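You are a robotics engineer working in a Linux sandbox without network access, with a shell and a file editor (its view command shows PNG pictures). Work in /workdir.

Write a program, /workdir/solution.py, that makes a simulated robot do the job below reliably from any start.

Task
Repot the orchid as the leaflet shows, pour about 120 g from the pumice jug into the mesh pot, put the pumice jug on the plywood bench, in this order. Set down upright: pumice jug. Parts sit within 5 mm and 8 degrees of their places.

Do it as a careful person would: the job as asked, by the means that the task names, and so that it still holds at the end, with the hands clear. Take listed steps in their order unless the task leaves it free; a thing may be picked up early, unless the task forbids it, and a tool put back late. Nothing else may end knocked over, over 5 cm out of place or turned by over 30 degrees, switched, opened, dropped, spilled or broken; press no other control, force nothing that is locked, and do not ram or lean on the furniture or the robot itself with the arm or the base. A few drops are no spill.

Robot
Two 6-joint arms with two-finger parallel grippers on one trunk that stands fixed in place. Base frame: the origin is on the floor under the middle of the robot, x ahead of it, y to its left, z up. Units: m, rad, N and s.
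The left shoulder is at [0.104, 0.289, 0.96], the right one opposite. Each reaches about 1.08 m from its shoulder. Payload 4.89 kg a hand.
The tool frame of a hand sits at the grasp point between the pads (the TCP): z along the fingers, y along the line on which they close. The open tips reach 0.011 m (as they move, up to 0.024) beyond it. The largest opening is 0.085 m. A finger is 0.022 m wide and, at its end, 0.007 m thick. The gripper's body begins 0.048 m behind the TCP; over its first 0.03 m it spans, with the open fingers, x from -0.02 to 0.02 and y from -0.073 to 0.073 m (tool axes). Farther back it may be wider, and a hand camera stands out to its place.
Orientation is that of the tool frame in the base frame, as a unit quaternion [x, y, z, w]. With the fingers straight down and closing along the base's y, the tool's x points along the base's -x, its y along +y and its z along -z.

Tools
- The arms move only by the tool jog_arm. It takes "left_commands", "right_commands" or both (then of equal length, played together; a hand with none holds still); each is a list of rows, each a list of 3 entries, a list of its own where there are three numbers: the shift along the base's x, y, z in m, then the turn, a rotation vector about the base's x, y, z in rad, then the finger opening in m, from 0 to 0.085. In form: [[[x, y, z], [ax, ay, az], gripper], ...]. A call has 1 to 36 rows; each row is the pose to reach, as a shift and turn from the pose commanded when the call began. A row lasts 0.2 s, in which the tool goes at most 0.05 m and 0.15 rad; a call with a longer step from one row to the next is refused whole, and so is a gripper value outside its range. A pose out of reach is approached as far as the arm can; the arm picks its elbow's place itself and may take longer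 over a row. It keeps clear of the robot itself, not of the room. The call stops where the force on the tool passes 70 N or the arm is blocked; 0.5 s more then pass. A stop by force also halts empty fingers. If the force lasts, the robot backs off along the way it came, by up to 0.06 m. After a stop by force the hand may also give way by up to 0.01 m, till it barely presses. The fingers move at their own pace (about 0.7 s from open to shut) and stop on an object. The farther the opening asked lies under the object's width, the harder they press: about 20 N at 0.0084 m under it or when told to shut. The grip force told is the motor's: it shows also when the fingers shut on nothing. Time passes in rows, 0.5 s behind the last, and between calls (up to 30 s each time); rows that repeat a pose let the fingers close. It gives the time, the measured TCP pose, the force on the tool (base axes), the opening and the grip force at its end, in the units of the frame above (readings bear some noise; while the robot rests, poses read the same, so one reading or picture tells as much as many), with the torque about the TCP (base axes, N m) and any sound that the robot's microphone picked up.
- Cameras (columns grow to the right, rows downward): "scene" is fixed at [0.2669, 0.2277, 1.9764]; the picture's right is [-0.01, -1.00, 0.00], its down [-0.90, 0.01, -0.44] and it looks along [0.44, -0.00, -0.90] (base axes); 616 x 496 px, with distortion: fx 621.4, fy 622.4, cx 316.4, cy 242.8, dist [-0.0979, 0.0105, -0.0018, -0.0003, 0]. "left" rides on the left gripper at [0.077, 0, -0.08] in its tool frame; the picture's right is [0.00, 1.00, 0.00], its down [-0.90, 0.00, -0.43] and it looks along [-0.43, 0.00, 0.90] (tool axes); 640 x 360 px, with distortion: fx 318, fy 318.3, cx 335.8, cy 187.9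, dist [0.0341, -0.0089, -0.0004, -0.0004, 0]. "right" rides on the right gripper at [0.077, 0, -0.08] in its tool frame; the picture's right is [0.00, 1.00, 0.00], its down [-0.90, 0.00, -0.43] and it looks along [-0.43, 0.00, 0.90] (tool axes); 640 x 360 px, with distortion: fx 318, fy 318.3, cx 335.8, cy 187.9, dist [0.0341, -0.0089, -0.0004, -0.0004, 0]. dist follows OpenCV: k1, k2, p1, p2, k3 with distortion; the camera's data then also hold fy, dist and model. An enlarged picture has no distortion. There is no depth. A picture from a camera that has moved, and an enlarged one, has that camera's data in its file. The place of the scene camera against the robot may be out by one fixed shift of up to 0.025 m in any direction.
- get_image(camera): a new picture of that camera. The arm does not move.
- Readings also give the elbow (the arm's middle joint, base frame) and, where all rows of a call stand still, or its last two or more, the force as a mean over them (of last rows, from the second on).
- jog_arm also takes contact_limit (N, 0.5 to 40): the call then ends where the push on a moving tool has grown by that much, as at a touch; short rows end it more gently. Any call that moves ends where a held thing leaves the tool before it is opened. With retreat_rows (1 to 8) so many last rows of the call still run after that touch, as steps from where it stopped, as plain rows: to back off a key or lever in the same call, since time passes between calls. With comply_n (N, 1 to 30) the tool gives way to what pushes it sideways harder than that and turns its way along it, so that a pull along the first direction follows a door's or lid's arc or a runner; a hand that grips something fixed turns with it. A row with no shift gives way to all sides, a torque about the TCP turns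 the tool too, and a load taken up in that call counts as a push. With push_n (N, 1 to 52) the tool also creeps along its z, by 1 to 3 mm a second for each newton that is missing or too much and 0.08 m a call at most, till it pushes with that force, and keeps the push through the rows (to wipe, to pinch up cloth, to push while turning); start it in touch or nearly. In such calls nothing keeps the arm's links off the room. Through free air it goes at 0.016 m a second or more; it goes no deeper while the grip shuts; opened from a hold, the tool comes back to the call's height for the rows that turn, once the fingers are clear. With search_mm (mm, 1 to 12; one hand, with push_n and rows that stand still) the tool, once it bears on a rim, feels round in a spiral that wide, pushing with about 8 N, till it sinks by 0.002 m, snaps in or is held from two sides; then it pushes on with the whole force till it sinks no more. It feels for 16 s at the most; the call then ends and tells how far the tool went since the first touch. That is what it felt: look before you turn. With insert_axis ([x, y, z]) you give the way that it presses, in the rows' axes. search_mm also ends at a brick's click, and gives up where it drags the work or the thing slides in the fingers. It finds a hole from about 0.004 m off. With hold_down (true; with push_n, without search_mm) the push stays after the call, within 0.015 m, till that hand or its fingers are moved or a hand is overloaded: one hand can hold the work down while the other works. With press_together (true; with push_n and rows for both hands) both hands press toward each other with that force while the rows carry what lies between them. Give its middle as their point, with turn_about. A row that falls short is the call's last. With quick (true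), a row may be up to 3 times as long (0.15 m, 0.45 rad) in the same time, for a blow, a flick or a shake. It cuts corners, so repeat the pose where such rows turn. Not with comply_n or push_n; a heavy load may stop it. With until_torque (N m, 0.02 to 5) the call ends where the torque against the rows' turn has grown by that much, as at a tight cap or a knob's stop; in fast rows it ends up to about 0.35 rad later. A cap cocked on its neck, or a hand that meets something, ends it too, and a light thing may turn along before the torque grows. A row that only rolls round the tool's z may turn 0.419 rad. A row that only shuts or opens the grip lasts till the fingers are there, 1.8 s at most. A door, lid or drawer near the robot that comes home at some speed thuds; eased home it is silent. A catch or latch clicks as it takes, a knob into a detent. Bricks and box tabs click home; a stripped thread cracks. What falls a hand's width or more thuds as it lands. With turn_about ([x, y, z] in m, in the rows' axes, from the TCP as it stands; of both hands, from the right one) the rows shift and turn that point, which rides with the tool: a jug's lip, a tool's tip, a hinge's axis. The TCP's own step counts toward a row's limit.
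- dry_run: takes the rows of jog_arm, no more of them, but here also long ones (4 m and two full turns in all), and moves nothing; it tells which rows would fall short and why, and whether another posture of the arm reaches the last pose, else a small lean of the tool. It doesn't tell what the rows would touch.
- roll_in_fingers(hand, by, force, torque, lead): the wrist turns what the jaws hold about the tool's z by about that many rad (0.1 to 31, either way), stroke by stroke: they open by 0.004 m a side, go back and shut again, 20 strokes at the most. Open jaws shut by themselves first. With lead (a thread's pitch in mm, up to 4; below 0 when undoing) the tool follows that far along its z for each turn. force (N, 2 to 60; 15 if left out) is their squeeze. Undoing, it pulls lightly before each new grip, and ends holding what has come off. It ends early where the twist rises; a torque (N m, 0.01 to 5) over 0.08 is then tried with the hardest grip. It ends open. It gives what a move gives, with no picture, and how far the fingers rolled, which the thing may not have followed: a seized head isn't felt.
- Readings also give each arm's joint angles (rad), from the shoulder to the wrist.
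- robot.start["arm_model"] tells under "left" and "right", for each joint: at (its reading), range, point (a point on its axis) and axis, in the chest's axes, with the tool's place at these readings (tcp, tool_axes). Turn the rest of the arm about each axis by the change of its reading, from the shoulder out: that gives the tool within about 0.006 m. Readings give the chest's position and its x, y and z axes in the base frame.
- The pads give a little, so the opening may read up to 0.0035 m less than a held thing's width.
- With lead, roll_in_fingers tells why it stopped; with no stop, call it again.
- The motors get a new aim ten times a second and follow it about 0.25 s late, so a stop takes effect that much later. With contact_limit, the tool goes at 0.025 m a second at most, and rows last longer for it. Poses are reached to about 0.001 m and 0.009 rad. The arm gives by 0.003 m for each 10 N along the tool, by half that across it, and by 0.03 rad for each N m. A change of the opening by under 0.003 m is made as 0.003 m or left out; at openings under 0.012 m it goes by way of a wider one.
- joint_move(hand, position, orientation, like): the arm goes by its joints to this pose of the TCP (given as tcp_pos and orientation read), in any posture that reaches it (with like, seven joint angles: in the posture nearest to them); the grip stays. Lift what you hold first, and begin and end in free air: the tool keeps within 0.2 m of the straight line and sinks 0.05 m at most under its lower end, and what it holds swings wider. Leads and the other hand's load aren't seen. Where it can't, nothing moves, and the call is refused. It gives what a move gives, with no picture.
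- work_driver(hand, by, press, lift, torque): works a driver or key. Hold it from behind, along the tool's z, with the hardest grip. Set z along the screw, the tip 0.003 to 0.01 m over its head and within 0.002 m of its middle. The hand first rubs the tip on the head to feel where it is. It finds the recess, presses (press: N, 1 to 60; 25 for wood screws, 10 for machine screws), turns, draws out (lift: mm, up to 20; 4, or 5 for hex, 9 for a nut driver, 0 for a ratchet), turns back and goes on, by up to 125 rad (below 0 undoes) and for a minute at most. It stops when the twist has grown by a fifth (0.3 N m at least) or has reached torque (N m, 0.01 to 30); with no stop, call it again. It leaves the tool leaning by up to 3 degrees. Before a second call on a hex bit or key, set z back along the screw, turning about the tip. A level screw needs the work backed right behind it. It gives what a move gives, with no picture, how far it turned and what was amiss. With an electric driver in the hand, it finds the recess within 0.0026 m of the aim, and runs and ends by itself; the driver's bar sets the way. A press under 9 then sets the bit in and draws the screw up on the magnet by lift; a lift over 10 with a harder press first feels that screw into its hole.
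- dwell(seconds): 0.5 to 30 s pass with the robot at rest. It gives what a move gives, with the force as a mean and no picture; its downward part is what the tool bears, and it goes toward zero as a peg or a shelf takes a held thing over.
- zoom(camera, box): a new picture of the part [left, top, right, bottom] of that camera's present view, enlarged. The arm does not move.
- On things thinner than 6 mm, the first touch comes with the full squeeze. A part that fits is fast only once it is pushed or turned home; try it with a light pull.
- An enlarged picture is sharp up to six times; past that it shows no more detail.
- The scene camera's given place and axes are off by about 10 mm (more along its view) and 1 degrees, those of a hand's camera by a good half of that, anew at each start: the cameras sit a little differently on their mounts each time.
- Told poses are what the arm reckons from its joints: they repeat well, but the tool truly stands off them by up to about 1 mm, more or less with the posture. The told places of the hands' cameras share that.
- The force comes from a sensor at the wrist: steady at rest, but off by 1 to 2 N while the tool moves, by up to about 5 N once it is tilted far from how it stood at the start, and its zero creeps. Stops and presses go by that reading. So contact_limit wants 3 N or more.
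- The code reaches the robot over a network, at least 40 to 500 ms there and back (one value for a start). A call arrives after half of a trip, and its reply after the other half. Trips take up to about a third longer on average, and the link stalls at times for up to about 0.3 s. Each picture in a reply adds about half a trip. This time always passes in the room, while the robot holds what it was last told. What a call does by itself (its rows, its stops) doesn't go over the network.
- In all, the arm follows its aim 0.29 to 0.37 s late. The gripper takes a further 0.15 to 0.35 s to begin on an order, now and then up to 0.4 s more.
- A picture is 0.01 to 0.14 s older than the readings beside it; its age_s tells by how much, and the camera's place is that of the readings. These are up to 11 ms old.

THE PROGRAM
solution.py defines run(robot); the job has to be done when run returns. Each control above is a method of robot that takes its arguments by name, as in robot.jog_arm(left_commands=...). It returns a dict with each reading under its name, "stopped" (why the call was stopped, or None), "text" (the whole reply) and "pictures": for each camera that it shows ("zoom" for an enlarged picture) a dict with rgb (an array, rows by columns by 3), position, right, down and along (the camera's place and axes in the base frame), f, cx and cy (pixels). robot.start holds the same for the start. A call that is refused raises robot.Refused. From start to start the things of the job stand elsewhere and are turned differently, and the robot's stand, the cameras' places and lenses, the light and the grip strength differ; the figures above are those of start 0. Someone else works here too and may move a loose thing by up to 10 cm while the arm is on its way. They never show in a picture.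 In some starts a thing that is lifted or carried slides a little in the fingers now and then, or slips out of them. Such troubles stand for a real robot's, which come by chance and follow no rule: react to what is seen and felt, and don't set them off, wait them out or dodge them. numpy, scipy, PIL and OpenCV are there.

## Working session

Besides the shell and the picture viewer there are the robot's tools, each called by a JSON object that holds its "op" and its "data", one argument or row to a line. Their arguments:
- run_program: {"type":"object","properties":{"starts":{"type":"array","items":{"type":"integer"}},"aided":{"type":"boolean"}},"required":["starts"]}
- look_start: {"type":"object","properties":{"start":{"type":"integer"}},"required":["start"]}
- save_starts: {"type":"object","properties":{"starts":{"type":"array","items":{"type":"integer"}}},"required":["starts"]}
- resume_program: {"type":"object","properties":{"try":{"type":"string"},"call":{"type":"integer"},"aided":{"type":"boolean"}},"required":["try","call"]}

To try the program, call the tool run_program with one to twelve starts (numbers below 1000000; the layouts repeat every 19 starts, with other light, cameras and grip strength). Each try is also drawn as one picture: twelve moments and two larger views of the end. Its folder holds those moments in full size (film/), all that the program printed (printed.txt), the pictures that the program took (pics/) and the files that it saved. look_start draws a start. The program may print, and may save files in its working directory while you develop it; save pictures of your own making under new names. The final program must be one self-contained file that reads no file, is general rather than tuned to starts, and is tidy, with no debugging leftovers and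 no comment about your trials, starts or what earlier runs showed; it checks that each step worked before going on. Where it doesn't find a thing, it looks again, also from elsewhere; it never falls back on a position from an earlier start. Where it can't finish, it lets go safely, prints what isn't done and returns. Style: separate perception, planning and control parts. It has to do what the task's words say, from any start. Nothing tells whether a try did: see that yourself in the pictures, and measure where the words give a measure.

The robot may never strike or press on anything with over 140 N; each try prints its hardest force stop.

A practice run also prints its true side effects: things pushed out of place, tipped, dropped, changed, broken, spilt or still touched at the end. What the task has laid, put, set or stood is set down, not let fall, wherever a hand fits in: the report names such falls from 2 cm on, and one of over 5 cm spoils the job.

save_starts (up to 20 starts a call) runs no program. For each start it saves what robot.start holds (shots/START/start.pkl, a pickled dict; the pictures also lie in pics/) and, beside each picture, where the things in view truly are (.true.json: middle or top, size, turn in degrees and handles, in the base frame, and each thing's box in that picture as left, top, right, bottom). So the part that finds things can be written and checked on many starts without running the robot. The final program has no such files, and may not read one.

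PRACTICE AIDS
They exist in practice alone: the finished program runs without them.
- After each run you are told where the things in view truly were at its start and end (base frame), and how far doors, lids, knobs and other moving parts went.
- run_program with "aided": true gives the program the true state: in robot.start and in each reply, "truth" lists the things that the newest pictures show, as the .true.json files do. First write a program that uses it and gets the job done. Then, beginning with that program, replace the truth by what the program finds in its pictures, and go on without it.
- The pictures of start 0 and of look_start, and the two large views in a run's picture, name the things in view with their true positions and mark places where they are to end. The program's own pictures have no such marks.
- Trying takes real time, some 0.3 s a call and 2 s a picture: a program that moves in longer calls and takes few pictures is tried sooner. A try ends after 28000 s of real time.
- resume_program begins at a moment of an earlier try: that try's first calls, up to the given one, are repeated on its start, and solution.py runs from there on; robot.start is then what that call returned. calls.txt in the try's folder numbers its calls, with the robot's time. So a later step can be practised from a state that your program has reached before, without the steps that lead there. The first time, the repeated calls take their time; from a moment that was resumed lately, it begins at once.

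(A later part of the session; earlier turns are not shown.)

```bash
cd /workdir && cat src/f_job.py
```

```text
# ======================================================================================
# The job
# ======================================================================================

# The right hand keeps out of the way, with its camera looking across the bench.
WATCHING = at([0.6, -0.42, 1.2], 90) @ turn(Y, -40) @ DOWN
# Once it comes near, to measure that camera by the cover pot, and the left hand makes room.
NEAR_THE_COVER = at([-0.1, -0.2, 0.34], 65) @ turn(Y, -20) @ DOWN
STANDING_ASIDE = at([0.7, 0.44, 1.2], -30) @ DOWN
# The jug is held up here, well over the bench, for that camera to look down into it.
SHOWING = at([0.7, -0.12, 1.04], 155)
OVER_THE_JUG = at(spot(SHOWING) + 0.39 * Z, 60) @ DOWN
# Until the bench has been seen, everything under this level and beyond this side counts as solid.
UNSEEN = np.array([0.3, 0.53, 1.02])
# The middle of the space in front of the arm that is searched, at the usual height of a bench.
SEARCHED = np.array([0.75, 0.2, 0.74])
OVERVIEW = [at((x, y, z), yaw) @ turn(Y, pitch) @ DOWN for x, y, z, yaw, pitch in (
    (0.5, 0.2, 1.2, 0, 0), (0.7, 0.2, 1.15, 60, -20), (0.7, -0.05, 1.2, 90, 20),
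    (0.75, 0.35, 1.2, -60, 0), (0.8, 0.45, 1.2, -90, 20), (0.8, 0.15, 1.15, -90, -20))]
# From out here the camera looks down along the leaflet, and sees the room in front of it.
FAR_OUT = [at((0.93, 0.22, 1.11), 150) @ turn(Y, 25) @ DOWN, at((1.03, 0.22, 1.09), 150) @ turn(Y, 45) @ DOWN]
# Views for measuring the camera's mount: what to look at, heading, slant and spin.
CALIBRATION = ((RISER, 70, 35, 0), (RISER, 0, 10, 0), (RISER, -70, 35, 0), (RISER, -20, 30, -110),
               (COVER, 0, 45, 0), (COVER, 0, 20, 70))
# Views for measuring a thing: distance, and the heading and slant of each.
SIDES = {COVER: (0.28, (0, 20)), RISER: (0.26, (0, 12)), MESH: (0.24, (0, 20)), CONE: (0.24, (0, 15)),
         ORCHID: (0.34, (45, 35), (-30, 35)), CANE: (0.28, (45, 40), (-30, 40)),
         GAUGE: (0.2, (30, 40), (-35, 40)), TAG: (0.2, (30, 40), (-35, 40)), JUG: (0.28, (0, 20))}
# Places tried in turn where a thing does not go in, along and across the camera's view.
NUDGES = 0.0018 * np.array([(0, 0), (1, 0), (-1, 0), (0, 1), (0, -1), (2, 0), (-2, 0),
                            (1, 1), (1, -1), (-1, -1), (-1, 1), (3, 0), (-3, 0)])


class Bench:
    """Keeps track of where things are, and takes the hand's camera round to find out."""

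    def __init__(self, arm):
        self.arm, self.places = arm, {}
        self.edges, self.clutter = UNSEEN, np.zeros((1, 3))
        self.homes, self.lost = {}, {}      # where things were first taken, and where they left the hand

    def space(self, *without, give=0.0):
        clouds = [apply(pose, part.surface) for part, pose in self.places.items() if part not in without]
        return Space(self.arm.kinematics, self.edges, clouds + [self.clutter], give)

    def seat(self, part):
        host, place = SEATS[part]
        return self.places[host] @ place

    def in_pot(self, part):
        return part != COVER and norm((spot(self.places[part]) - spot(self.places[COVER]))[:2]) < COVER_RIM

    def fallen(self, part):
        return part in FALLEN and tilt_of(self.places[part]) > (20 if self.in_pot(part) else 10)

    def misfit(self, part):
        """How far a part is from its place, as a share of the tolerance.

        Round parts may face any way, and the tag is turned by its slot. A turn of the mesh pot shifts its tubes."""
        error = inv(self.seat(part)) @ self.places[part]
        twist = 0 if part.period <= 15 or part == TAG else abs(wrap(yaw_of(error), part.period))
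        shift = norm(spot(error)) + (np.radians(twist) * norm(spot(CANE_TUBE)) if part == MESH else 0)
        return max(shift / SHIFT_ALLOWED, twist / TURN_ALLOWED, tilt_of(error) / TURN_ALLOWED)

    def move(self, part, goal):
        """Notes that a thing has been put down; what sits in it has come along."""
        change = goal @ inv(self.places[part])
        for other, (host, _) in SEATS.items():
            if host == part and self.in_pot(other):
                self.places[other] = change @ self.places[other]
        self.places[part] = goal

    def reach(self, poses):
        """Takes the empty hand to the first of the poses to which there is a way, and opens it."""
        for give, pose in product((0, 0.005, 0.01), poses):
            way = self.space(give=give).route(self.arm.aim, pose, max(self.arm.opening, 0.01))
            if way is not None:
                self.arm.travel([*way[::2], pose])
                if self.arm.opening < 0.085:
                    self.arm.grip(0.085)
                return
        raise Failed("the hand has no way to go")

    def overview(self, poses=OVERVIEW):
        views = []
        for pose in poses:
            self.reach([pose])
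            views.append(self.arm.picture())
        return views

    def views(self, points, distance, sides, ignored):
        """Pictures of the points from sides given by heading, slant and spin; some things may be in the way."""
        views = []
        for side in sides:
            self.reach(viewpoints(self.space(), self.space(*ignored), self.arm.lens, (points.min(0) + points.max(0)) / 2,
                                  distance, *side, used=[spot(view.pose) for view in views]))
            views.append(self.arm.picture(points))
        return views

    def close_ups(self, part, distance, sides):
        return self.views(apply(self.places[part], part.surface), distance, sides,
                          (part, COVER, MESH, HOLDER, OLD_POT, RISER, CONE))

    def note(self, part, pose):
        """Keeps a measured pose. The cover pot is round, and the tag's two faces look alike."""
        if part == COVER:
            pose = at(spot(pose))
        if part == TAG and pose[:3, 0] @ self.places.get(TAG, DOWN)[:3, 0] < 0:
            pose = pose @ turn(Z, 180)
        self.places[part] = pose
        if part == ORCHID and part not in self.homes:
            self.places[OLD_POT] = at([*spot(pose)[:2], self.level()])

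    def level(self):
        return self.places[COVER][2, 3] if COVER in self.places else SEARCHED[2]

    def spots(self, part, middle, radius, ruled_out=()):
        """Places to search on the bench, without those that other things take up."""
        places = around(np.r_[middle[:2], self.level()], radius)
        places = places[(places[:, 0] > self.edges[0]) & (places[:, 1] < self.edges[1] + OVERHANG)]
        others = [spot(pose) for other, pose in self.places.items() if other not in (part, HOLDER, OLD_POT)]
        for other in [*others, *ruled_out]:
            places = places[norm((places - other)[:, :2], axis=1) > 0.035]
        return places

    def search(self, part, views, ruled_out=()):
        """Notes the likeliest place at which a thing stands upright; the short rods stand near the cane's hole."""
        near_cane = part in (GAUGE, TAG)
        middle, radius = (spot(self.homes.get(CANE, self.places[CANE])), 0.13) if near_cane else (SEARCHED, 0.45)
        places = self.spots(part, middle, radius, ruled_out) + part.foot * Z
        self.note(part, find(LOOKS[part], part.period, views, places)[0])

    def survey(self):
        """Finds the bench and everything on it, and measures how the camera sits on the hand."""
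        camera, views = self.arm.camera, self.overview()
        balance(camera, views)
        for parts in ((COVER,), (RISER, MESH)):
            for part in parts:
                self.search(part, views)
            self.places = calibrate(camera, list(product(self.places, views)), self.places)
        for part in (ORCHID, JUG, CONE, CANE, TAG):
            self.search(part, views)
        cane, tag = spot(self.places[CANE]), spot(self.places[TAG])
        self.places[GAUGE] = at((cane + tag) / 2)
        self.places[HOLDER] = at((cane + tag) / 2 - GAUGE.foot * Z, bearing(cane - tag) + 90)
        further = self.overview(FAR_OUT)
        self.edges, self.clutter = survey_bench(views, self.level(), self.places)
        sightings = [(part, *self.close_ups(part, 0.26, [side])) for part, *side in CALIBRATION]
        cover = calibrate(camera, sightings + list(product((COVER, RISER), views)), self.places)[COVER]
        shift = at(spot(cover) - spot(self.places[COVER]))
        self.places = {part: shift @ pose for part, pose in self.places.items()}
        self.edges, self.clutter = survey_bench(views + further, self.level(), self.places)

    def measure(self, part, aside=0):
        """Measures a thing from close by; False if it is not about where it was thought to be."""
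        if self.fallen(part):
            return self.measure_fallen(part, aside)
        distance, *sides = SIDES[part]
        views = self.close_ups(part, distance, [(heading + aside, slant) for heading, slant in sides])
        guess, edges = self.places[part], bare(LOOKS[part])
        looks, radius = (edges, 0.012) if self.in_pot(part) else (LOOKS[part], 0.024)
        pose, support = find(looks, part.period, views, around(spot(guess), radius))
        if support < looks.enough + 0.1:
            pose, support = max([(pose, support)] + [fit(edges, views, start, plays(0.005, 0.008, 5, 5))
                                                     for start in (pose, guess)], key=lambda pair: pair[1])
        if support < looks.enough or part in RODS and colour_score(looks, views, pose[None], 0.001)[0] < 0:
            return False
        self.note(part, pose)
        if self.in_pot(part) and part not in (RISER, MESH):
            pose, support = fit(bare(LOOKS[MESH]), views, self.places[MESH], plays(0.002, 0.001, yaw=2))
            if support > 0.5:
                self.note(MESH, pose)
        return True

    def measure_fallen(self, part, aside):
        guess = self.places[part]
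        middle, heading = apply(guess, part.height / 2 * Z), bearing(-guess[:3, 2]) + aside
        points = apply(guess, part.surface)
        views = self.views(np.vstack([points - 0.02, points + 0.02]), SIDES[part][0] + 0.02,
                           [(heading, 40), (heading + 70, 30), (heading - 70, 30)], [part])
        pose, support = find_fallen(part, views, around(np.r_[middle[:2], self.level()], 0.03))
        if support < FALLEN[part][1].enough:
            return False
        gap = apply(pose, part.surface)[:, 2].min() - self.level()
        pose = at(-gap * Z) @ pose if part in RODS and gap < 0.003 else pose
        if part == CANE and tilt_of(pose) > 60:
            pose = min(pose, end_for_end(part, pose), key=partial(taking_cost, self.space(part), *PICKED_UP[part]))
        self.places[part] = pose @ turn(Z, bearing(pose[2]) if part.period <= 15 else 0)
        return True

    def look(self, part):
        """Measures a thing, from elsewhere if need be; if it is gone, searches for it upright and fallen."""
        if self.measure(part) or self.measure(part, aside=-40):
            return
        belief, ruled_out = self.places[part], []
        last = np.r_[self.lost.pop(part, spot(belief))[:2], self.level()]
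        for radius, heading in ((0.22, 0), (0.4, 35)):
            views = self.overview()
            self.search(part, views, ruled_out)
            if self.measure(part):
                return
            ruled_out.append(spot(self.places[part]))
            if part in FALLEN:
                self.places[part] = belief
                views += self.views(circle(0.4, 0, 8) + last, 0.42,
                                    [(heading + swing, 20) for swing in (0, 70, -70)], self.places)
                self.places[part] = find_fallen(part, views, self.spots(part, last, radius))[0]
                if self.measure(part):
                    return
            self.places[part] = belief
        raise Failed(f"the {part.name} is not to be found")

    def still_there(self, part):
        guess, looks = self.places[part], FALLEN[part][1] if self.fallen(part) else LOOKS[part]
        pose, support = fit(bare(looks), [self.arm.picture(apply(guess, part.surface))], guess,
                            plays(0.0015, 0.0005, yaw=1.5))
        return support > min(0.45, looks.enough - 0.1) and norm(spot(pose) - spot(guess)) < 0.004


class Hand:
    """Takes things and puts them in their places."""

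    def __init__(self, arm, bench):
        self.arm, self.bench = arm, bench
        self.plan = None            # the transfer under way while the hand holds a thing

    def choose(self, part, goals, give):
        """The cheapest transfer that the hand can get to and carry out, with the way to it."""
        space, whole = self.bench.space(part, give=give), self.bench.space()
        for plan in islice(plan_transfers(space, part, self.bench.places[part], goals), 20):
            if space.route(plan.lift[-1], plan.entry[0], part.held[1], load_points(part, plan.held),
                           spot(plan.held)) is not None:
                way = whole.route(self.arm.aim, plan.approach[0], part.opening)
                if way is not None:
                    return plan, way
        return None

    def get_ready(self, part, offers):
        """Takes the open hand up to a thing, for the first offer of a handling and goals that it can carry out."""
        unmoved = False
        for _ in range(3):
            choice = next(filter(None, (self.choose(*offer, give) for give in (0, 0.004) for offer in offers())), None)
            if choice is None:
                raise Failed(f"there is no way to move the {part.name}")
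            plan, way = choice
            self.arm.opening = plan.part.opening
            self.arm.travel([*way[::2], way[-1]])
            if unmoved or self.bench.still_there(part):
                return plan
            before = spot(self.bench.places[part])
            self.bench.look(part)
            unmoved = norm(spot(self.bench.places[part]) - before) < 0.004
        raise Failed(f"the {part.name} does not stay where it is")

    def take(self, thing, offers):
        plan = self.get_ready(thing, offers)
        part = plan.part
        self.bench.homes.setdefault(part, self.bench.places[part])
        arrived = self.arm.feel(plan.approach)
        if part.flat and norm(spot(self.arm.pose()) - spot(plan.approach[-1])) < 0.003:
            if arrived:
                self.arm.feel([at(-0.004 * Z) @ plan.approach[-1]], 0.001)
            rise = (self.arm.pose()[2, 3] - plan.approach[-1][2, 3]) * Z
            plan = plan.regripped(inv(at(rise) @ plan.lift[0]) @ self.bench.places[part])
        elif not arrived:
            self.arm.follow(plan.approach[:1], 0.01)
            raise Failed(f"the fingers met something on their way to the {part.name}")
        self.plan = plan
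        self.arm.grip(part.squeeze)
        if not (self.arm.holds(part) and self.arm.follow(plan.lift, 0.01) and self.arm.holds(part)):
            raise Failed(f"the {part.name} is not in the hand")

    def carry(self, tool):
        """Takes the hand with the held thing to a pose."""
        arm, part, held = self.arm, self.plan.part, self.plan.held
        way = self.bench.space(part).route(arm.aim, tool, arm.width() + 0.002,
                                           load_points(part, held), spot(held))
        if way is None:
            raise Failed(f"there is no way to carry the {part.name}")
        arm.travel([*way[::2], way[-1]])
        if not arm.holds(part):
            raise Failed(f"the {part.name} is no longer in the hand")

    def check_grip(self):
        """Looks at the held thing, and allows for it if it has slid."""
        arm, part, held = self.arm, self.plan.part, self.plan.held
        if np.isfinite(part.slack):
            seen, support = held_pose(part, arm.picture(apply(arm.pose() @ held, part.surface)), arm.pose(), held)
            if support > 0.5 and norm(spot(seen) - spot(held)) > part.slack:
                self.plan = self.plan.regripped(seen)

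    def lower(self):
        """Lowers the held thing until it rests in its place, feeling for the opening if it is blocked."""
        arm, entry = self.arm, self.plan.entry
        seat, path = entry[-1], entry[:-1]
        across = toward(bearing(seat[:3, 1]))
        for nudge in NUDGES * (2 if np.isfinite(self.plan.part.slack) else 1):
            shift = at(nudge @ [np.cross(across, Z), across])
            free = arm.feel(shift @ [*path, at(0.005 * Z) @ seat]) and arm.feel([shift @ at(-0.008 * Z) @ seat], 0.001)
            height = arm.pose()[2, 3] - seat[2, 3]
            if not arm.holds(self.plan.part):
                break
            if not free and height < self.plan.part.early:
                return
            clear = entry[0] if free else at(0.006 * Z) @ inv(shift) @ arm.pose()
            arm.follow([shift @ clear], 0.01)
            path = [clear, *(pose for pose in entry[:-1] if pose[2, 3] < clear[2, 3] - 0.003)]
        arm.follow(entry[:1], 0.01)
        raise Failed(f"the {self.plan.part.name} does not go into its place")

    def put(self):
        self.carry(self.plan.entry[0])
        self.check_grip()
        self.lower()
        plan, self.plan = self.plan, None
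        shift = at(spot(self.arm.pose()) - spot(plan.entry[-1]))
        self.bench.move(plan.part, plan.goal)
        self.arm.let_go(plan.part.release)
        self.arm.follow(shift @ plan.retreat, 0.01)

    def free(self):
        """After a mishap: puts back what is still held, or sets it down on the spot, and lets go."""
        if self.plan is None:
            return
        arm, plan = self.arm, self.plan
        if arm.holds(plan.part):
            try:
                self.plan = plan.undone()
                return self.put()
            except Failed:
                pose = arm.aim @ plan.held
                upright = at(spot(pose), yaw_of(pose)) @ inv(plan.held)
                arm.feel([upright, at(-0.3 * Z) @ upright])
        self.plan, self.bench.lost[plan.part] = None, spot(arm.pose() @ plan.held)
        arm.let_go(plan.part.opening)
        arm.feel([at(spot(plan.approach[0]) - spot(plan.approach[-1])) @ arm.aim])

    def offers(self, part):
        """Ways to handle a part, each with goals: its seat, or else stops on the way there."""
        bench = self.bench
        space, pose, seat = bench.space(part), bench.places[part], bench.seat(part)
        if bench.fallen(part):
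            yield from rescues(space, part, pose, seat, bench.homes.get(part, seat))
            return
        if norm(spot(seat) - spot(pose)) < 0.012:
            part = replace(part, lift=0.004, entry=0.004)
        elif bench.in_pot(part):
            part = replace(part, lift=part.entry)
        yield part, [(seat, 0)]
        yield from product([part], detours(space, part, pose, seat))

    def install(self, part):
        """Moves a part until it is seen to sit in its place; the mesh pot is set right again if it was pushed."""
        for allowed in (part.aim,) * 3 + (0.9,) * 3:
            self.bench.look(part)
            if self.bench.misfit(part) < allowed:
                break
            self.take(part, partial(self.offers, part))
            self.put()
        else:
            raise Failed(f"the {part.name} does not sit in its place")
        if SEATS[part][0] == MESH and self.bench.misfit(MESH) > 0.85:
            self.install(MESH)


class Pouring:
    """Pours in rounds, and reads in between how far the level in the jug has sunk."""

    def __init__(self, hand, watcher):
        self.hand, self.watcher, self.arm, self.bench = hand, watcher, hand.arm, hand.bench
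        self.taken, self.firm = None, False     # the transfer as the jug was taken, and whether that grip holds
        self.levels, self.stirred = [], True    # the levels read, and whether the last one is out of date

    @property
    def held(self):
        return self.hand.plan.held

    def poured(self):
        return GRAMS_A_METRE * (self.levels[0] - self.levels[-1]) if self.levels else 0.0

    def align_watcher(self):
        """Measures how the other hand's camera sits, from a near and a far view of the cover pot."""
        cover, sightings = self.bench.places[COVER], []
        self.bench.reach([STANDING_ASIDE])
        for pose in (cover @ NEAR_THE_COVER, WATCHING):
            self.watcher.follow([pose])
            sightings.append((COVER, self.watcher.picture(apply(cover, COVER.surface))))
        calibrate(self.watcher.camera, sightings, {COVER: cover}, doubt=0.0005)

    def take_jug(self):
        """Takes the jug by its handle; if that is out of reach, the jug is first moved by its rim."""
        bench, hand = self.bench, self.hand
        bench.look(JUG)
        jug = pouring_jug(bench.space(JUG), bench.places[MESH])
        if taking_cost(bench.space(JUG), jug, bench.places[JUG]) > min(grasp.cost for grasp in jug.grasps) + 1:
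            hand.take(JUG, lambda: [(JUG, jug_stations(bench.space(JUG), jug, bench.places[COVER]))])
            hand.put()
            bench.look(JUG)
        hand.take(JUG, lambda: [(jug, [(bench.places[JUG], 0)])])
        self.taken, self.firm = hand.plan, True

    def watch_jug(self):
        """Looks at the held jug from the side, allows for any slide, and judges the grip."""
        tool = self.arm.pose()
        seen, support = hanging_pose(self.watcher.picture(apply(tool @ self.held, JUG.surface)), tool, self.held)
        slide = norm(apply(seen, HANDLE_CORNER) - apply(self.taken.held, HANDLE_CORNER))
        if support < 0.25 or slide > 0.025 or not self.arm.holds(self.taken.part):
            raise Failed("the jug is not seen in the hand")
        self.hand.plan, self.firm = levelled(self.bench.space(JUG), self.taken, seen), slide < 0.01

    def move_jug(self, poses, angle=4.8):
        self.arm.travel(np.array(poses) @ inv(self.held), angle)

    def read_level(self):
        """Looks into the jug with the other hand's camera; pumice that has been tipped is first shaken level."""
        self.hand.carry(SHOWING @ inv(self.held))
        if self.levels:
            self.move_jug([swayed(SHOWING, angle) for angle in (30, 60, 60, 30, 0, -33, -33, 0)], 8)
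        self.watch_jug()
        views, jugs = [], []
        try:
            self.watcher.travel([OVER_THE_JUG @ inv(self.watcher.lens)])
            for angle in (-8, 8, 0):
                self.move_jug([swayed(SHOWING, angle)])
                jugs.append(self.arm.pose() @ self.held)
                views.append(self.watcher.picture(apply(SHOWING, circle(0.06, JUG_HEIGHT, 12))))
        finally:
            self.watcher.travel([WATCHING])
        self.levels.append(pumice_level(views, jugs))
        self.stirred = False

    def tip(self, tilts):
        """Rocks the jug over the pot once at each tilt, so that the grains trickle; it stops if the grip gives."""
        pot, space = self.bench.places[MESH], self.bench.space(JUG)
        roll = pouring_roll(space, pot, inv(self.taken.held))[1]
        way = [tipped(pot, tilt, roll) for tilt in (45, 55, 65, 78)]
        self.hand.carry(way[0] @ inv(self.held))
        try:
            self.move_jug(way[:3])
            for tilt in tilts:
                self.watch_jug()
                rocking = [tipped(pot, tilt, roll + rock) for rock in ROCKING]
                self.firm &= np.isfinite(space.strain(np.array(rocking) @ inv(self.held)))
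                if not self.firm:
                    break
                if not self.stirred:
                    self.stirred = True
                    self.move_jug([way[3], rocking[0]])
                self.move_jug(rocking, 8.3)
        finally:
            self.move_jug(way[3 if self.stirred else 2::-1])

    def pour(self):
        for _ in range(20):
            if self.hand.plan is None:
                self.take_jug()
            if self.stirred:
                self.read_level()
            missing = GRAMS_TO_POUR - self.poured()
            if missing < 5:
                return
            if self.firm:
                self.tip(pouring_tilts(self.levels[-1], missing))
            if not self.firm:
                self.hand.put()
        raise Failed(f"only about {self.poured():.0f} g came out of the jug")

    def put_jug_down(self):
        if self.hand.plan is not None:
            self.hand.put()
        self.bench.look(JUG)


class Job:
    def __init__(self, robot):
        self.arm, self.watcher = Arm(robot, "left"), Arm(robot, "right")
        self.bench = Bench(self.arm)
        self.hand = Hand(self.arm, self.bench)
        self.pouring = Pouring(self.hand, self.watcher)

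    def run(self):
        """Does the steps in order, each again after a mishap, and gives those that are not done."""
        steps = [("finding the things", self.bench.survey), ("getting a second view", self.pouring.align_watcher)]
        steps += [(f"placing the {part.name}", partial(self.hand.install, part)) for part in SEATS]
        steps += [("pouring the pumice", self.pouring.pour), ("setting the jug down", self.pouring.put_jug_down)]
        self.watcher.follow([WATCHING])
        self.arm.follow(OVERVIEW[:1])
        mishaps = 0
        while steps and mishaps < 4:
            name, step = steps[0]
            try:
                step()
                steps, mishaps = steps[1:], 0
            except Failed as failure:
                print(f"While {name}: {failure}.")
                mishaps += 1
                self.hand.free()
        with suppress(Failed):
            self.bench.reach(OVERVIEW)
        return [name for name, _ in steps]


def run(robot):
    job = Job(robot)
    undone = job.run()
    print("Not done: " + ", ".join(undone) if undone else f"Done; about {job.pouring.poured():.0f} g were poured.")
```

```bash
cd /workdir && cat dev/t_dbg4.py; ls runs/059_start207/ | head -80; cat dev/trace.py | head -150
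```

```text
from t_cover import *
j,b,part=world(sys.argv[1]); P=b.places[part]; sp=b.space(part)
for h,goals in j.hand.offers(part):
    t=time.time(); tk=plan_end(sp,h,P,h.lift,h.opening)[0]
    print('handling',len(h.grasps),'takes',np.isfinite(tk).sum(),'goals',len(goals))
    if not np.isfinite(tk).any(): continue
    for plan in islice(plan_transfers(sp,h,P,goals),4):
        L=load_points(h, plan.held)
        a=sp.route(plan.lift[-1], plan.entry[0], h.held[1], L,spot(plan.held)) is not None
        w=b.space().route(j.arm.aim,plan.approach[0],h.opening) is not None
        print('  ',fmt(plan.lift[0]),'->',fmt(plan.entry[-1]),a,w,sp.clearance(np.array([plan.lift[-1],plan.entry[0]]),h.held[1],L)*1000,b.space().clearance(np.array([j.arm.aim,plan.approach[0]]),h.opening)*1000,round(time.time()-t))
calls.txt
d001_survey_all.pkl
d002_further_all.pkl
d003_calib_all.pkl
d004_align_cover.pkl
d005_look_riser.pkl
d006_near_riser.pkl
d007_carried_riser.pkl
d008_look_riser.pkl
d009_look_meshpot.pkl
d010_near_meshpot.pkl
d011_carried_meshpot.pkl
d012_look_meshpot.pkl
d013_look_aircone.pkl
d014_near_aircone.pkl
d015_look_aircone.pkl
d016_look_aircone.pkl
d017_survey_all.pkl
d018_look_aircone.pkl
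d019_near_aircone.pkl
d020_carried_aircone.pkl
d021_look_aircone.pkl
d022_near_aircone.pkl
d023_carried_aircone.pkl
d024_look_aircone.pkl
d025_near_aircone.pkl
d026_carried_aircone.pkl
d027_look_aircone.pkl
d028_near_aircone.pkl
d029_carried_aircone.pkl
film
film.png
log.txt
pics
printed.txt
solution.py

import pickle as _pk, time as _tm, traceback as _tb
np.set_printoptions(precision=1,suppress=True,linewidth=200)
_S={'n':0,'job':None}
def log(*a):
    j=_S['job']
    with open('log.txt','a') as f: print(f"{j.arm.reading['time']:5.0f}" if j else '',*a,file=f)
def _pack(views):
    return [dict(png=cv2.imencode('.png',np.uint8(np.round(np.exp(v.light)-8)))[1],told=v.told,focal=v.focal,centre=v.centre,lens=v.lens,fingers=v.fingers) for v in views]
def _save(kind,name,views,**more):
    _S['n']+=1; j=_S['job']
    _pk.dump(dict(kind=kind,name=name,views=_pack(views),places={p.name:P for p,P in j.bench.places.items()},tool=j.arm.pose(),width=j.arm.width(),mount=j.arm.camera.mount,wood=j.arm.camera.wood,edges=j.bench.edges,**more),open(f"d{_S['n']:03d}_{kind}_{name.replace(' ','')}.pkl",'wb'))
def _fmt(P): return f"[{P[0,3]*1000:.1f} {P[1,3]*1000:.1f} {P[2,3]*1000:.1f}] yaw {yaw_of(P):.1f} tilt {tilt_of(P):.1f}"
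def _hook(owner,name,after):
    old=owner[name] if isinstance(owner,dict) else getattr(owner,name)
    def new(*a,**k):
        r=old(*a,**k); after(r,*a,**k); return r
    owner.__setitem__(name,new) if isinstance(owner,dict) else setattr(owner,name,new)
_G=globals(); _V=[]; _F=[]
_hook(Job,'__init__',lambda r,j,rb:_S.update(job=j))
_hook(Arm,'picture',lambda r,*a:_V.append(r))
_hook(_G,'fit',lambda r,*a:_F.append(r))
_hook(_G,'find',lambda r,*a:(_F.clear(),_F.append(r)))
def _ff(r,p,views,places):
    _F.clear(); _F.append(r)
    if len(places)>500: log('search fallen',p.name,_fmt(r[0]),f'su {r[1]:.2f}'); _V.clear(); _save('scan',p.name,views,true=dict(_T),spots=places)
_hook(_G,'find_fallen',_ff)
def _flush(kind,name,**m): _save(kind,name,_V,**m); _V.clear()
_hook(Bench,'overview',lambda r,b,*a:_flush('further' if a else 'survey','all'))
_hook(Bench,'search',lambda r,b,p,*a:log('search',p.name,_fmt(b.places[p]),f'su {_F[0][1]:.2f}'))
def _sv(r,b):
    _flush('calib','all',clutter=b.clutter); m=b.arm.camera.mount; log('mount',spot(m)*1000,np.degrees(rotvec(np.eye(4),m))*10,'edges',b.edges*1000,'cover',_fmt(b.places[COVER]))
_hook(Bench,'survey',_sv)
def _ms(r,b,p,**k):
    e=inv(b.seat(p))@b.places[p] if p in SEATS and b.in_pot(p) else None
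    log('look' if r else 'MISSED',p.name,_fmt(b.places[p]),'su',*[f'{s:.2f}' for _,s in _F[:4]],*(('SEAT',spot(e)*1000,round(wrap(yaw_of(e),p.period),1),round(b.misfit(p),2),b.misfit(p)<p.aim) if e is not None else ())); _flush('look',p.name,true=dict(_T))
_hook(Bench,'measure',_ms)
def _st(r,b,p):
    if not r or _F[-1][1]<0.55: log('near' if r else 'NOT THERE',p.name,_fmt(_F[-1][0]),f'{_F[-1][1]:.2f}')
    _flush('near',p.name)
_hook(Bench,'still_there',_st)
def _hp(r,p,v,tool,held):
    log('  held',p.name,tool[:3,:3]@(spot(r[0])-spot(held))*1000,f'ang {np.degrees(norm(rotvec(r[0],held))):.1f} su {r[1]:.2f}'); _flush('carried',p.name,held=held)
_hook(_G,'held_pose',_hp)
_hook(Hand,'take',lambda r,h,p,o:log('  took',p.name,'w',h.arm.width(),'F',h.arm.reading['left_finger_force'],'tool',_fmt(h.arm.pose())))
_hook(Arm,'let_go',lambda r,a,o:(a.opening!=o or abs(a.width()-o)>0.001) and log('WEDGED?',o,a.width(),a.opening))
_feel=Arm.feel; _N=[]
_hook(Arm,'feel',lambda r,a,*x:_N.append(r))
_lw=Hand.lower
def _lower(h):
    _N.clear()
    try: _lw(h)
    finally: log('  lowered',h.plan.part.name,'feels',len(_N),(spot(h.arm.pose())-spot(h.plan.entry[-1]))*1000,f'tilt {tilt_of(h.arm.pose()@h.plan.held):.0f}')
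Hand.lower=_lower
def _al(r,p):
    m=p.watcher.camera.mount; log('align',spot(m)*1000,np.degrees(rotvec(np.eye(4),m))*10,*[f'{s:.2f}' for _,s in _F[-6:]]); _flush('align','cover')
_hook(Pouring,'align_watcher',_al)
_L=[None]
def _wj(r,p):
    sl=(apply(p.held,HANDLE_CORNER)-apply(p.taken.held,HANDLE_CORNER))*1000; sw=np.degrees(rotvec(p.taken.held,p.held))[1]; P=p.arm.pose()@p.held; t=_T.get('pumice jug')
    now=np.r_[sl,sw]
    if _L[0] is None or abs(now-_L[0]).max()>3.5 or _F[-1][1]<0.4 or not p.firm:
        log('   jug slid',sl[::2],'swing',round(sw,1),f'su {_F[-1][1]:.2f} tilt {tilt_of(P):.1f}','' if p.firm else 'LOOSE',*(('err',(apply(P,np.array([0.019,0,0.0625]))-t['centre'])*1000,round(tilt_of(P)-t['tilt'],1)) if t else ()))
    _L[0]=now; _flush('side','jug',held=p.held,true=t)
_hook(Pouring,'watch_jug',_wj)
_hook(Pouring,'tip',lambda r,p,t:log('TIP',len(t),np.array(t)[[0,-1]]))
_hook(Pouring,'read_level',lambda r,p:log('POURED',round(p.poured(),1),'level',round(_S['level']*1000,1)))
_pl=pumice_level
def pumice_level(views,jugs):
    _save('level','jug',views,jugs=jugs); _V.clear(); r=_pl(views,jugs); _S['level']=r; return r
_fh=Hand.free
def _free(j):
    import sys; log('MISHAP',sys.exc_info()[1],'| w',j.arm.width(),_fmt(j.arm.pose()),j.arm.reading['stopped']); _fh(j)
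Hand.free=_free

_T={}
_NAMES={RISER:'pot riser',MESH:'mesh pot',CONE:'air cone',ORCHID:'potbound orchid',CANE:'green cane',GAUGE:'water level gauge',TAG:'yellow name tag',JUG:'pumice jug',COVER:'glazed cover pot'}
def _true(part):
    t=_T.get(_NAMES[part])
    if t is None: return None
    c=np.array(t['centre']); c[2]=t['foot_top_z'][0]; y=t['yaw']
    if part==JUG: c=c-0.019*toward(y)
    if part==ORCHID: c=c+0.0043*toward(y)-0.004*Z
    if part in (MESH,COVER): y+=90
    if part==TAG: y-=90
    return at(c,y)
class _Spy:
    def __init__(s,r): s._r=r
    def __getattr__(s,n):
        f=getattr(s._r,n)
        if n not in ('zoom','get_image'): return f
        def g(**k):
            r=f(**k); _T.update({t['name']:t for t in r.get('truth') or []}); return r
        return g
def _tl(r,b,p,**k):
    P=_true(p)
    if P is not None and (b.fallen(p) or _T[_NAMES[p]]['tilt']>12):
        t=_T[_NAMES[p]]; log('    TRUE',p.name,'mid err',(apply(b.places[p],(p.surface.min(0)+p.surface.max(0))/2)-t['centre'])*1000,'tilt',t['tilt'],'at',(t['centre']-spot(b.places[COVER]))*1000)
    elif P is not None:
        M=b.places[p]; m=apply(M,0.1*Z)-0.1*Z if p==CANE else spot(M)
        log('    TRUE',p.name,'meas-true',(m-spot(P))*1000,round(wrap(yaw_of(M)-yaw_of(P),p.period),1),'tilt',_T[_NAMES[p]]['tilt'])
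_hook(Bench,'measure',_tl)
_run=run
def run(robot):
    _T.update({t['name']:t for t in robot.start.get('truth') or []})
    _run(_Spy(robot))
```

```bash
cd /workdir && cat src/a_geometry.py src/b_kit.py; cat dev/t_up.py | head -40
```

```text
"""Repot an orchid and top it up with pumice.

The left arm does the work; the right one lends its camera. Poses are 4x4 matrices in the base
frame, lengths are metres and angles degrees. A thing's frame lies in the middle of its foot.
The file has five parts: geometry and the kit, perception, planning, control, and the job.
"""
from collections import Counter
from contextlib import suppress
from dataclasses import dataclass, replace
from functools import cached_property, lru_cache, partial
from itertools import islice, product

import cv2
import numpy as np
from scipy.ndimage import map_coordinates
from scipy.optimize import least_squares
from scipy.spatial import ConvexHull, cKDTree
from scipy.spatial.transform import Rotation

# ======================================================================================
# Geometry
# ======================================================================================

X, Y, Z = np.eye(3)
DOWN = np.diag([-1.0, 1.0, -1.0, 1.0])
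norm = np.linalg.norm
inv = np.linalg.inv


class Failed(Exception):
    """A step did not work out; the message says what was seen or felt."""


def toward(yaw):
    return np.array([np.cos(np.radians(yaw)), np.sin(np.radians(yaw)), 0.0])


def bearing(vector):
    return np.degrees(np.arctan2(vector[1], vector[0]))


def wrap(angle, period=360):
    return (angle + period / 2) % period - period / 2


def rigid(position=(0, 0, 0), rotvec=(0, 0, 0)):
    pose = np.eye(4)
    pose[:3, :3] = cv2.Rodrigues(np.array(rotvec, float))[0]
    pose[:3, 3] = position
    return pose


def rigids(changes):
    """Poses from rows of a shift and a rotation vector."""
    poses = np.tile(np.eye(4), (len(changes), 1, 1))
    poses[:, :3, :3] = Rotation.from_rotvec(changes[:, 3:]).as_matrix()
    poses[:, :3, 3] = changes[:, :3]
    return poses


def turn(axis, angle):
    return rigid(rotvec=np.radians(angle) * np.asarray(axis))


def at(position, yaw=0.0):
    return rigid(position, np.radians(yaw) * Z)


def spot(pose):
    return pose[..., :3, 3]


def yaw_of(pose):
    return bearing(pose[:3, 0])


def tilt_of(pose):
    return np.degrees(np.arccos(np.clip(pose[2, 2], -1, 1)))


def rotvec(start, end):
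    return Rotation.from_matrix(end[:3, :3] @ start[:3, :3].T).as_rotvec()


def apply(pose, points):
    return points @ np.swapaxes(pose[..., :3, :3], -1, -2) + (
        pose[..., None, :3, 3] if pose.ndim > 2 else pose[:3, 3])


def resample(poses, step, angle):
    """The path through the poses, without its first one, in pieces of at most step and angle."""
    out = []
    for start, end in zip(poses, poses[1:]):
        move, swing = spot(end) - spot(start), rotvec(start, end)
        count = max(1, int(np.ceil(max(norm(move) / step, np.degrees(norm(swing)) / angle))))
        for part in np.arange(1, count + 1) / count:
            pose = rigid(rotvec=swing * part) @ start
            pose[:3, 3] = spot(start) + move * part
            out.append(pose)
    return out


def line(start, end, step):
    start, end = np.array(start, float), np.array(end, float)
    return np.linspace(start, end, int(np.ceil(norm(end - start) / step)) + 1)


def circle(radius, height, count, middle=(0, 0)):
    angle = np.linspace(0, 2 * np.pi, count, endpoint=False)
    return np.c_[middle[0] + radius * np.cos(angle), middle[1] + radius * np.sin(angle),
                 np.full(count, height)]


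def dashes(points):
    """Short strokes, as pairs of points, along the line through the points."""
    middles = (points[1:] + points[:-1]) / 2
    return np.stack([middles, middles + np.diff(points, axis=0) / 100], 1)


def ring(radius, height, count, middle=(0, 0)):
    points = circle(radius, height, count, middle)
    return np.stack([points, points + (np.roll(points, -1, 0) - np.roll(points, 1, 0)) / 100], 1)


def chain(*corners, step=0.005):
    return np.vstack([dashes(line(a, b, step)) for a, b in zip(corners, corners[1:])])


def lathe(*profile, middle=(0, 0), step=0.003):
    """Points on the surface swept by a profile of (radius, height) corners."""
    return np.vstack([circle(r, z, 1 + int(2 * np.pi * r / step), middle)
                      for a, b in zip(profile, profile[1:]) for r, z in line(a, b, step)])


def block(low, high, step=0.003):
    """Points on the faces of a box."""
    axes = [line([a], [b], step)[:, 0] for a, b in zip(low, high)]
    grid = np.stack(np.meshgrid(*axes), -1).reshape(-1, 3)
    return grid[(np.isclose(grid, low) | np.isclose(grid, high)).any(1)]


# ======================================================================================
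# The kit: shapes of its parts, where they belong and how they can be held
# ======================================================================================

COVER_RIM, COVER_HEIGHT = 0.0745, 0.115
MESH_RIM, MESH_HEIGHT = 0.0662, 0.105
JUG_RIM, JUG_HEIGHT = 0.043, 0.125
HANDLE_CORNER = np.array([0.061, 0, 0.096])
SHIFT_ALLOWED, TURN_ALLOWED = 0.005, 8
GRAMS_TO_POUR, GRAMS_A_METRE = 120, 2470       # the latter: pumice in the jug, by its level
CANE_TUBE = at(0.047 * X)
GAUGE_TUBE = at(0.045 * toward(-118))
TAG_SLOT = at(0.048 * toward(118), 118)
LEAF_FAN = ((0.075, -0.029, 0.029), (0.125, -0.030, 0.030), (0.160, -0.045, 0.042),
            (0.185, -0.074, 0.073), (0.235, -0.082, 0.078), (0.252, -0.086, -0.020))


@dataclass(frozen=True)
class Grasp:
    tool: np.ndarray      # the tool in the thing's frame
    back: np.ndarray      # from there to where the open hand is clear of the thing
    cost: float = 0.0


@dataclass(frozen=True, eq=False)
class Part:
    """A thing and one way to handle it; parts of the same name stand for the same thing."""
    name: str
    surface: np.ndarray
    grasps: tuple = ()
    period: int = 360           # it is the same after a turn by this much
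    opening: float = 0.0        # fingers on the way in
    squeeze: float = 0.0        # opening asked for when gripping
    release: float = 0.0        # fingers on the way out
    held: tuple = (0.0, 0.0)    # range of the opening read with the thing in the hand
    lift: float = 0.03          # way up that frees it where it first stands
    entry: float = 0.03         # way down into its place
    early: float = 0.018        # a touch within this height over its place counts as resting there
    leans: tuple = ((0, 0),)    # how far it may lean at the foot and the top of those ways
    foot: float = 0.0           # height of its foot over the bench where it first stands
    slack: float = np.inf       # least slide in the fingers that the hand's camera can tell
    aim: float = 0.9            # share of the tolerance within which it is set, as long as that succeeds
    flat: bool = False          # it lies so flat that the fingers feel for the bench before they shut

    @property
    def height(self):
        return self.surface[:, 2].max()

    def __eq__(self, other):
        return self.name == other.name

    def __hash__(self):
        return hash(self.name)


def end_for_end(part, pose):
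    return pose @ at(part.height * Z) @ turn(X, 180)


def finger_tip(opening):
    """How far the finger tips reach beyond the TCP."""
    return np.sqrt(0.057 ** 2 - (opening / 2 - 0.005) ** 2) - 0.0328


def pinch(tips, yaw, lean, reach=0.024):
    """Tool with its finger tips at a point, closing across yaw and leaning toward it."""
    return at(tips, yaw) @ turn(Y, lean) @ DOWN @ at(-reach * Z)


def corner_pinch(corner, yaw, lean):
    """As pinch, placed by the pads' leading corner, which is the higher one."""
    return pinch(corner, yaw, lean) @ at(-np.sign(lean) * 0.011 * X)


def rim_pinches(radius, height, slope, depth, azimuths):
    grasps = []
    for azimuth, side, lean in product(azimuths, (90, -90), (0, 15, -15, 30, -30, 45, -45, 55, -55)):
        wall = turn(Z, azimuth) @ at([radius, 0, height]) @ turn(Y, slope)
        tips = (0.008 * abs(np.sin(np.radians(lean))) - depth) * Z
        grasps.append(Grasp(wall @ pinch(tips, side, lean), wall[:3, 2] * 0.045, abs(lean) / 45))
    return tuple(grasps)


def orchid_surface():
    height, left, right = np.array(LEAF_FAN).T
    rows = [block((np.interp(z, height, left), -0.014, z), (np.interp(z, height, right), 0.02, z),
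                  0.004) for z in np.arange(0.075, 0.253, 0.004)]
    return np.vstack(rows + [lathe((0.022, 0.004), (0.027, 0.015), (0.027, 0.075))])


def handle_surface():
    bends = ((0.042, 0, 0.103), (0.066, 0, 0.102), (0.0745, 0, 0.093), (0.0745, 0, 0.04),
             (0.04, 0, 0.025))
    core = np.vstack([line(a, b, 0.003) for a, b in zip(bends, bends[1:])])
    return np.vstack([core + 0.0055 * side for side in (X, -X, Y, -Y, Z, -Z)])


def along_tool(tool, way, cost=0.0):
    return Grasp(tool, -way * tool[:3, 2], cost)


def side_pinches(depth, heights, leans, azimuths=(0,)):
    """Grasps for a thing that lies with one of the azimuths up; the pads reach by depth past its axis."""
    grasps = []
    for azimuth, (rank, height), lean, side in product(azimuths, enumerate(heights), leans, (1, -1)):
        past = depth + 0.022 * min(0, np.cos(np.radians(lean)))
        tool = turn(Z, azimuth) @ corner_pinch([-past, 0, height], 90 - 90 * side, side * lean)
        grasps.append(Grasp(tool, 0.05 * toward(azimuth), rank / 4 + abs(lean - leans[0]) / 40))
    return tuple(grasps)


def handle_pinch(dip):
    """The finger tips reach to the jug's wall, which then keeps the jug from swinging far between the pads."""
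    slope = np.radians(dip)
    ahead = (0.0197 - 0.011 * abs(np.sin(slope))) / np.cos(slope)
    return along_tool(pinch(HANDLE_CORNER, 180, dip - 90, 0.024 - ahead), 0.045)


COVER = Part("cover pot", np.vstack([lathe((0.05, 0.008), (0.07, 0.115), (COVER_RIM, 0.115)),
                                     lathe((COVER_RIM, 0.115), (0.055, 0), step=0.005)]), period=15)
OLD_POT = Part("old pot", lathe((0.03, 0), (0.038, 0.07), (0.044, 0.072)))
HOLDER = Part("holder", block((-0.02, -0.075, 0), (0.02, 0.075, 0.035)))
RISER = Part(
    "riser", lathe((0.043, 0), (0.043, 0.02), (0.047, 0.02), (0.047, 0)),
    tuple(Grasp(pinch([0.025, 0, 0.012], 180, lean), 0.05 * Z, abs(lean - 13) / 3) for lean in (13, 11, 15)),
    period=60, opening=0.016, release=0.013, held=(0.0015, 0.0045), entry=0.12, slack=0.002)
MESH = Part(
    "mesh pot",
    np.vstack([lathe((0.045, 0), (0.06, 0.105), (MESH_RIM, 0.105), (0.063, 0.098), (0.047, 0))]
              + [lathe((r, 0.105), (r, 0.055), middle=spot(tube))
                 for tube, r in ((CANE_TUBE, 0.0073), (GAUGE_TUBE, 0.01), (TAG_SLOT, 0.01))]),
    rim_pinches(0.0597, MESH_HEIGHT, 9, 0.013, (45, 60, 75, 160, 180, 200, 285, 300, 315)),
    opening=0.024, release=0.016, held=(0.002, 0.007), entry=0.105, slack=0.001, aim=0.55)
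CONE = Part(
    "air cone", lathe((0.024, 0), (0.024, 0.004), (0.0115, 0.004), (0.0115, 0.035), (0.004, 0.048)),
    tuple(along_tool(pinch(0.027 * Z, 0, lean, 0.023), 0.06, abs(lean) / 30)
          for lean in (0, 20, -20, 40, -40)),
    period=15, opening=0.04, squeeze=0.012, release=0.027, held=(0.018, 0.026), entry=0.115, slack=0.003)
ORCHID = Part(
    "orchid", orchid_surface(),
    tuple(Grasp(at([0.015, 0, 0.2], yaw) @ DOWN, 0.08 * Z) for yaw in (0, 180)),
    opening=0.08, squeeze=0.016, release=0.045, held=(0.022, 0.032), lift=0.085, entry=0.11,
    leans=((0, 0), (0, 5), (0, 9), (2, 11), (4, 13), (6, 15)), foot=0.004, slack=0.02, aim=0.55)
CANE = Part(
    "cane", lathe((0.0035, 0), (0.0035, 0.2), (0, 0.2)),
    tuple(Grasp(pinch([-0.006 * np.sin(np.radians(lean)), 0, 0.175], 0, lean), 0.045 * Z,
                abs(lean) / 30) for lean in (0, 10, 20, 30, -10, -20, -30)),
    period=15, opening=0.03, release=0.016, held=(0.004, 0.009), lift=0.045, entry=0.06, foot=0.006)
GAUGE = Part(
    "gauge", lathe((0.006, 0), (0.006, 0.091), (0, 0.091)),
    tuple(along_tool(corner_pinch([-past * np.sign(lean), 0, 0.076], 0, lean), 0.045,
                     abs(abs(lean) - 25) / 30 + 400 * (0.006 - past))
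          for lean in (25, 35, -25, -35) for past in (0.006, 0.004)),
    period=15, opening=0.03, squeeze=0.004, release=0.02, held=(0.009, 0.014), lift=0.045, entry=0.06,
    foot=0.006)
TAG = Part(
    "name tag", block((-0.001, -0.009, 0), (0.001, 0.009, 0.09), 0.002),
    tuple(along_tool(corner_pinch(0.077 * Z - 0.002 * Y, side * 90, side * lean), 0.04,
                     abs(lean - 35) / 30) for side in (1, -1) for lean in (25, 35, 45, 55)),
    opening=0.018, release=0.01, held=(0.0008, 0.0035), lift=0.045, entry=0.05, foot=0.006)
JUG = Part(
    "pumice jug",
    np.vstack([lathe((0.039, 0), (JUG_RIM, 0.125), (0.039, 0.125), (0.037, 0.09), (0, 0.09)),
               handle_surface()]),
    rim_pinches(0.0405, JUG_HEIGHT, 1, 0.021, range(45, 316, 45)),
    opening=0.025, release=0.02, held=(0.002, 0.009), lift=0.02, entry=0.02)
JUG_BY_HANDLE = Part(
    "pumice jug", JUG.surface, tuple(handle_pinch(dip) for dip in (20, 15, 10, 5, 0, -5, -10, -15)),
    opening=0.04, release=0.04, held=(0.008, 0.013), entry=0.04, early=0.035)

RODS = (CANE, GAUGE, TAG)
# Further ways to handle things that have fallen over.
PICKED_UP = {
    CONE: (replace(CONE, grasps=side_pinches(0.007, (0.025,), (54, 62, 45, 85, 105))),),
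    ORCHID: (replace(ORCHID, grasps=side_pinches(0.016, (0.036,), (70, 60, 80, 95), range(0, 360, 20)),
                     squeeze=0.035, release=0.075, held=(0.039, 0.062), lift=0.11, leans=((0, 0),), slack=np.inf),),
    CANE: (replace(CANE, grasps=side_pinches(0.002, (0.11, 0.14, 0.17), (70, 80, 60, 90, 50, 115)),
                   opening=0.022, flat=True),),
    GAUGE: (replace(GAUGE, grasps=side_pinches(0.0045, (0.066, 0.05), (60, 70, 50, 80, 40, 95, 115)), flat=True),),
    TAG: (replace(TAG, grasps=side_pinches(-0.0005, (0.064, 0.05, 0.08, 0.025), (76, 86, 64, 54, 105)), period=180,
                  opening=0.03, squeeze=0.011, release=0.026, held=(0.014, 0.02), flat=True),
          replace(TAG, grasps=side_pinches(0.002, (0.07,), (50, 60, 70, 80), (90,)), period=180))}

# The leaflet's steps: each part, what it goes into, and its place in the frame of that.
SEATS = {RISER: (COVER, at(0.008 * Z, 90)),
         MESH: (COVER, at(0.028 * Z)),
         CONE: (MESH, at(0.004 * Z, -62)),
         ORCHID: (MESH, at(0.004 * Z, -90)),
         CANE: (MESH, CANE_TUBE @ at(0.064 * Z)),
         GAUGE: (MESH, GAUGE_TUBE @ at(0.064 * Z)),
         TAG: (MESH, TAG_SLOT @ at(0.074 * Z))}
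from off import *
START=pickle.load(open('/workdir/shots/0/start.pkl','rb'))
class Rb: start=START
def world(f):
    d=load(f); c=load(f.split('/')[0]+'/d003_calib*')
    j=Job(Rb); b=j.bench; b.places=d['places']; b.edges=d['edges']; b.clutter=c['clutter']; j.arm.aim=d['tool']
    return j,b,d['part']
def why(b,part,handled,pose):
    sp=b.space(part); itself=Space(sp.arm,sp.bench,[apply(pose,part.surface)])
    nob=Space(sp.arm,np.array([0.3,2,0]),[sp.tree.data]); onlyb=Space(sp.arm,sp.bench,[np.zeros((1,3))])
    itself.bench=np.array([0.3,2,0])
    rows=[]
    for t in range(0,360,handled.period):
      for k,g in enumerate(handled.grasps):
        T=pose@turn(Z,t)@g.tool
        if T[2,2]>-0.0: continue
        out=np.array([at(s*(pose@turn(Z,t))[:3,:3]@g.back)@T for s in np.linspace(0,1,5)])
        rows.append((t,k,180-tilt_of(T),sp.strain(out),*[s.clearance(out,handled.opening).min()*1000 for s in (onlyb,nob,itself)]))
    rows=np.array(rows); rows=rows[np.argsort(-np.minimum(rows[:,4],rows[:,5])+1000*~np.isfinite(rows[:,3]))]
    print('turn k tooltilt strain bench others itself'); print(rows[:3])
if __name__=='__main__':
  for f in sys.argv[1:]:
    j,b,part=world(f); pose=b.places[part]; print('==',f,fmt(pose),'edges',b.edges*1000)
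    for h in PICKED_UP[part]:
        print('cost',taking_cost(b.space(part),h,pose)); why(b,part,h,pose)
        seat=b.seat(part)
        goals=[(at(spot(pose)),0)] if part in RODS else bench_goals(b.space(part),part,seat,range(0,360,45))
        print('goals',len(goals),[int(np.isfinite(plan_end(b.space(part),h,g,h.entry,h.release)[0]).sum()) for g,_ in goals+[(seat,0)]])
```

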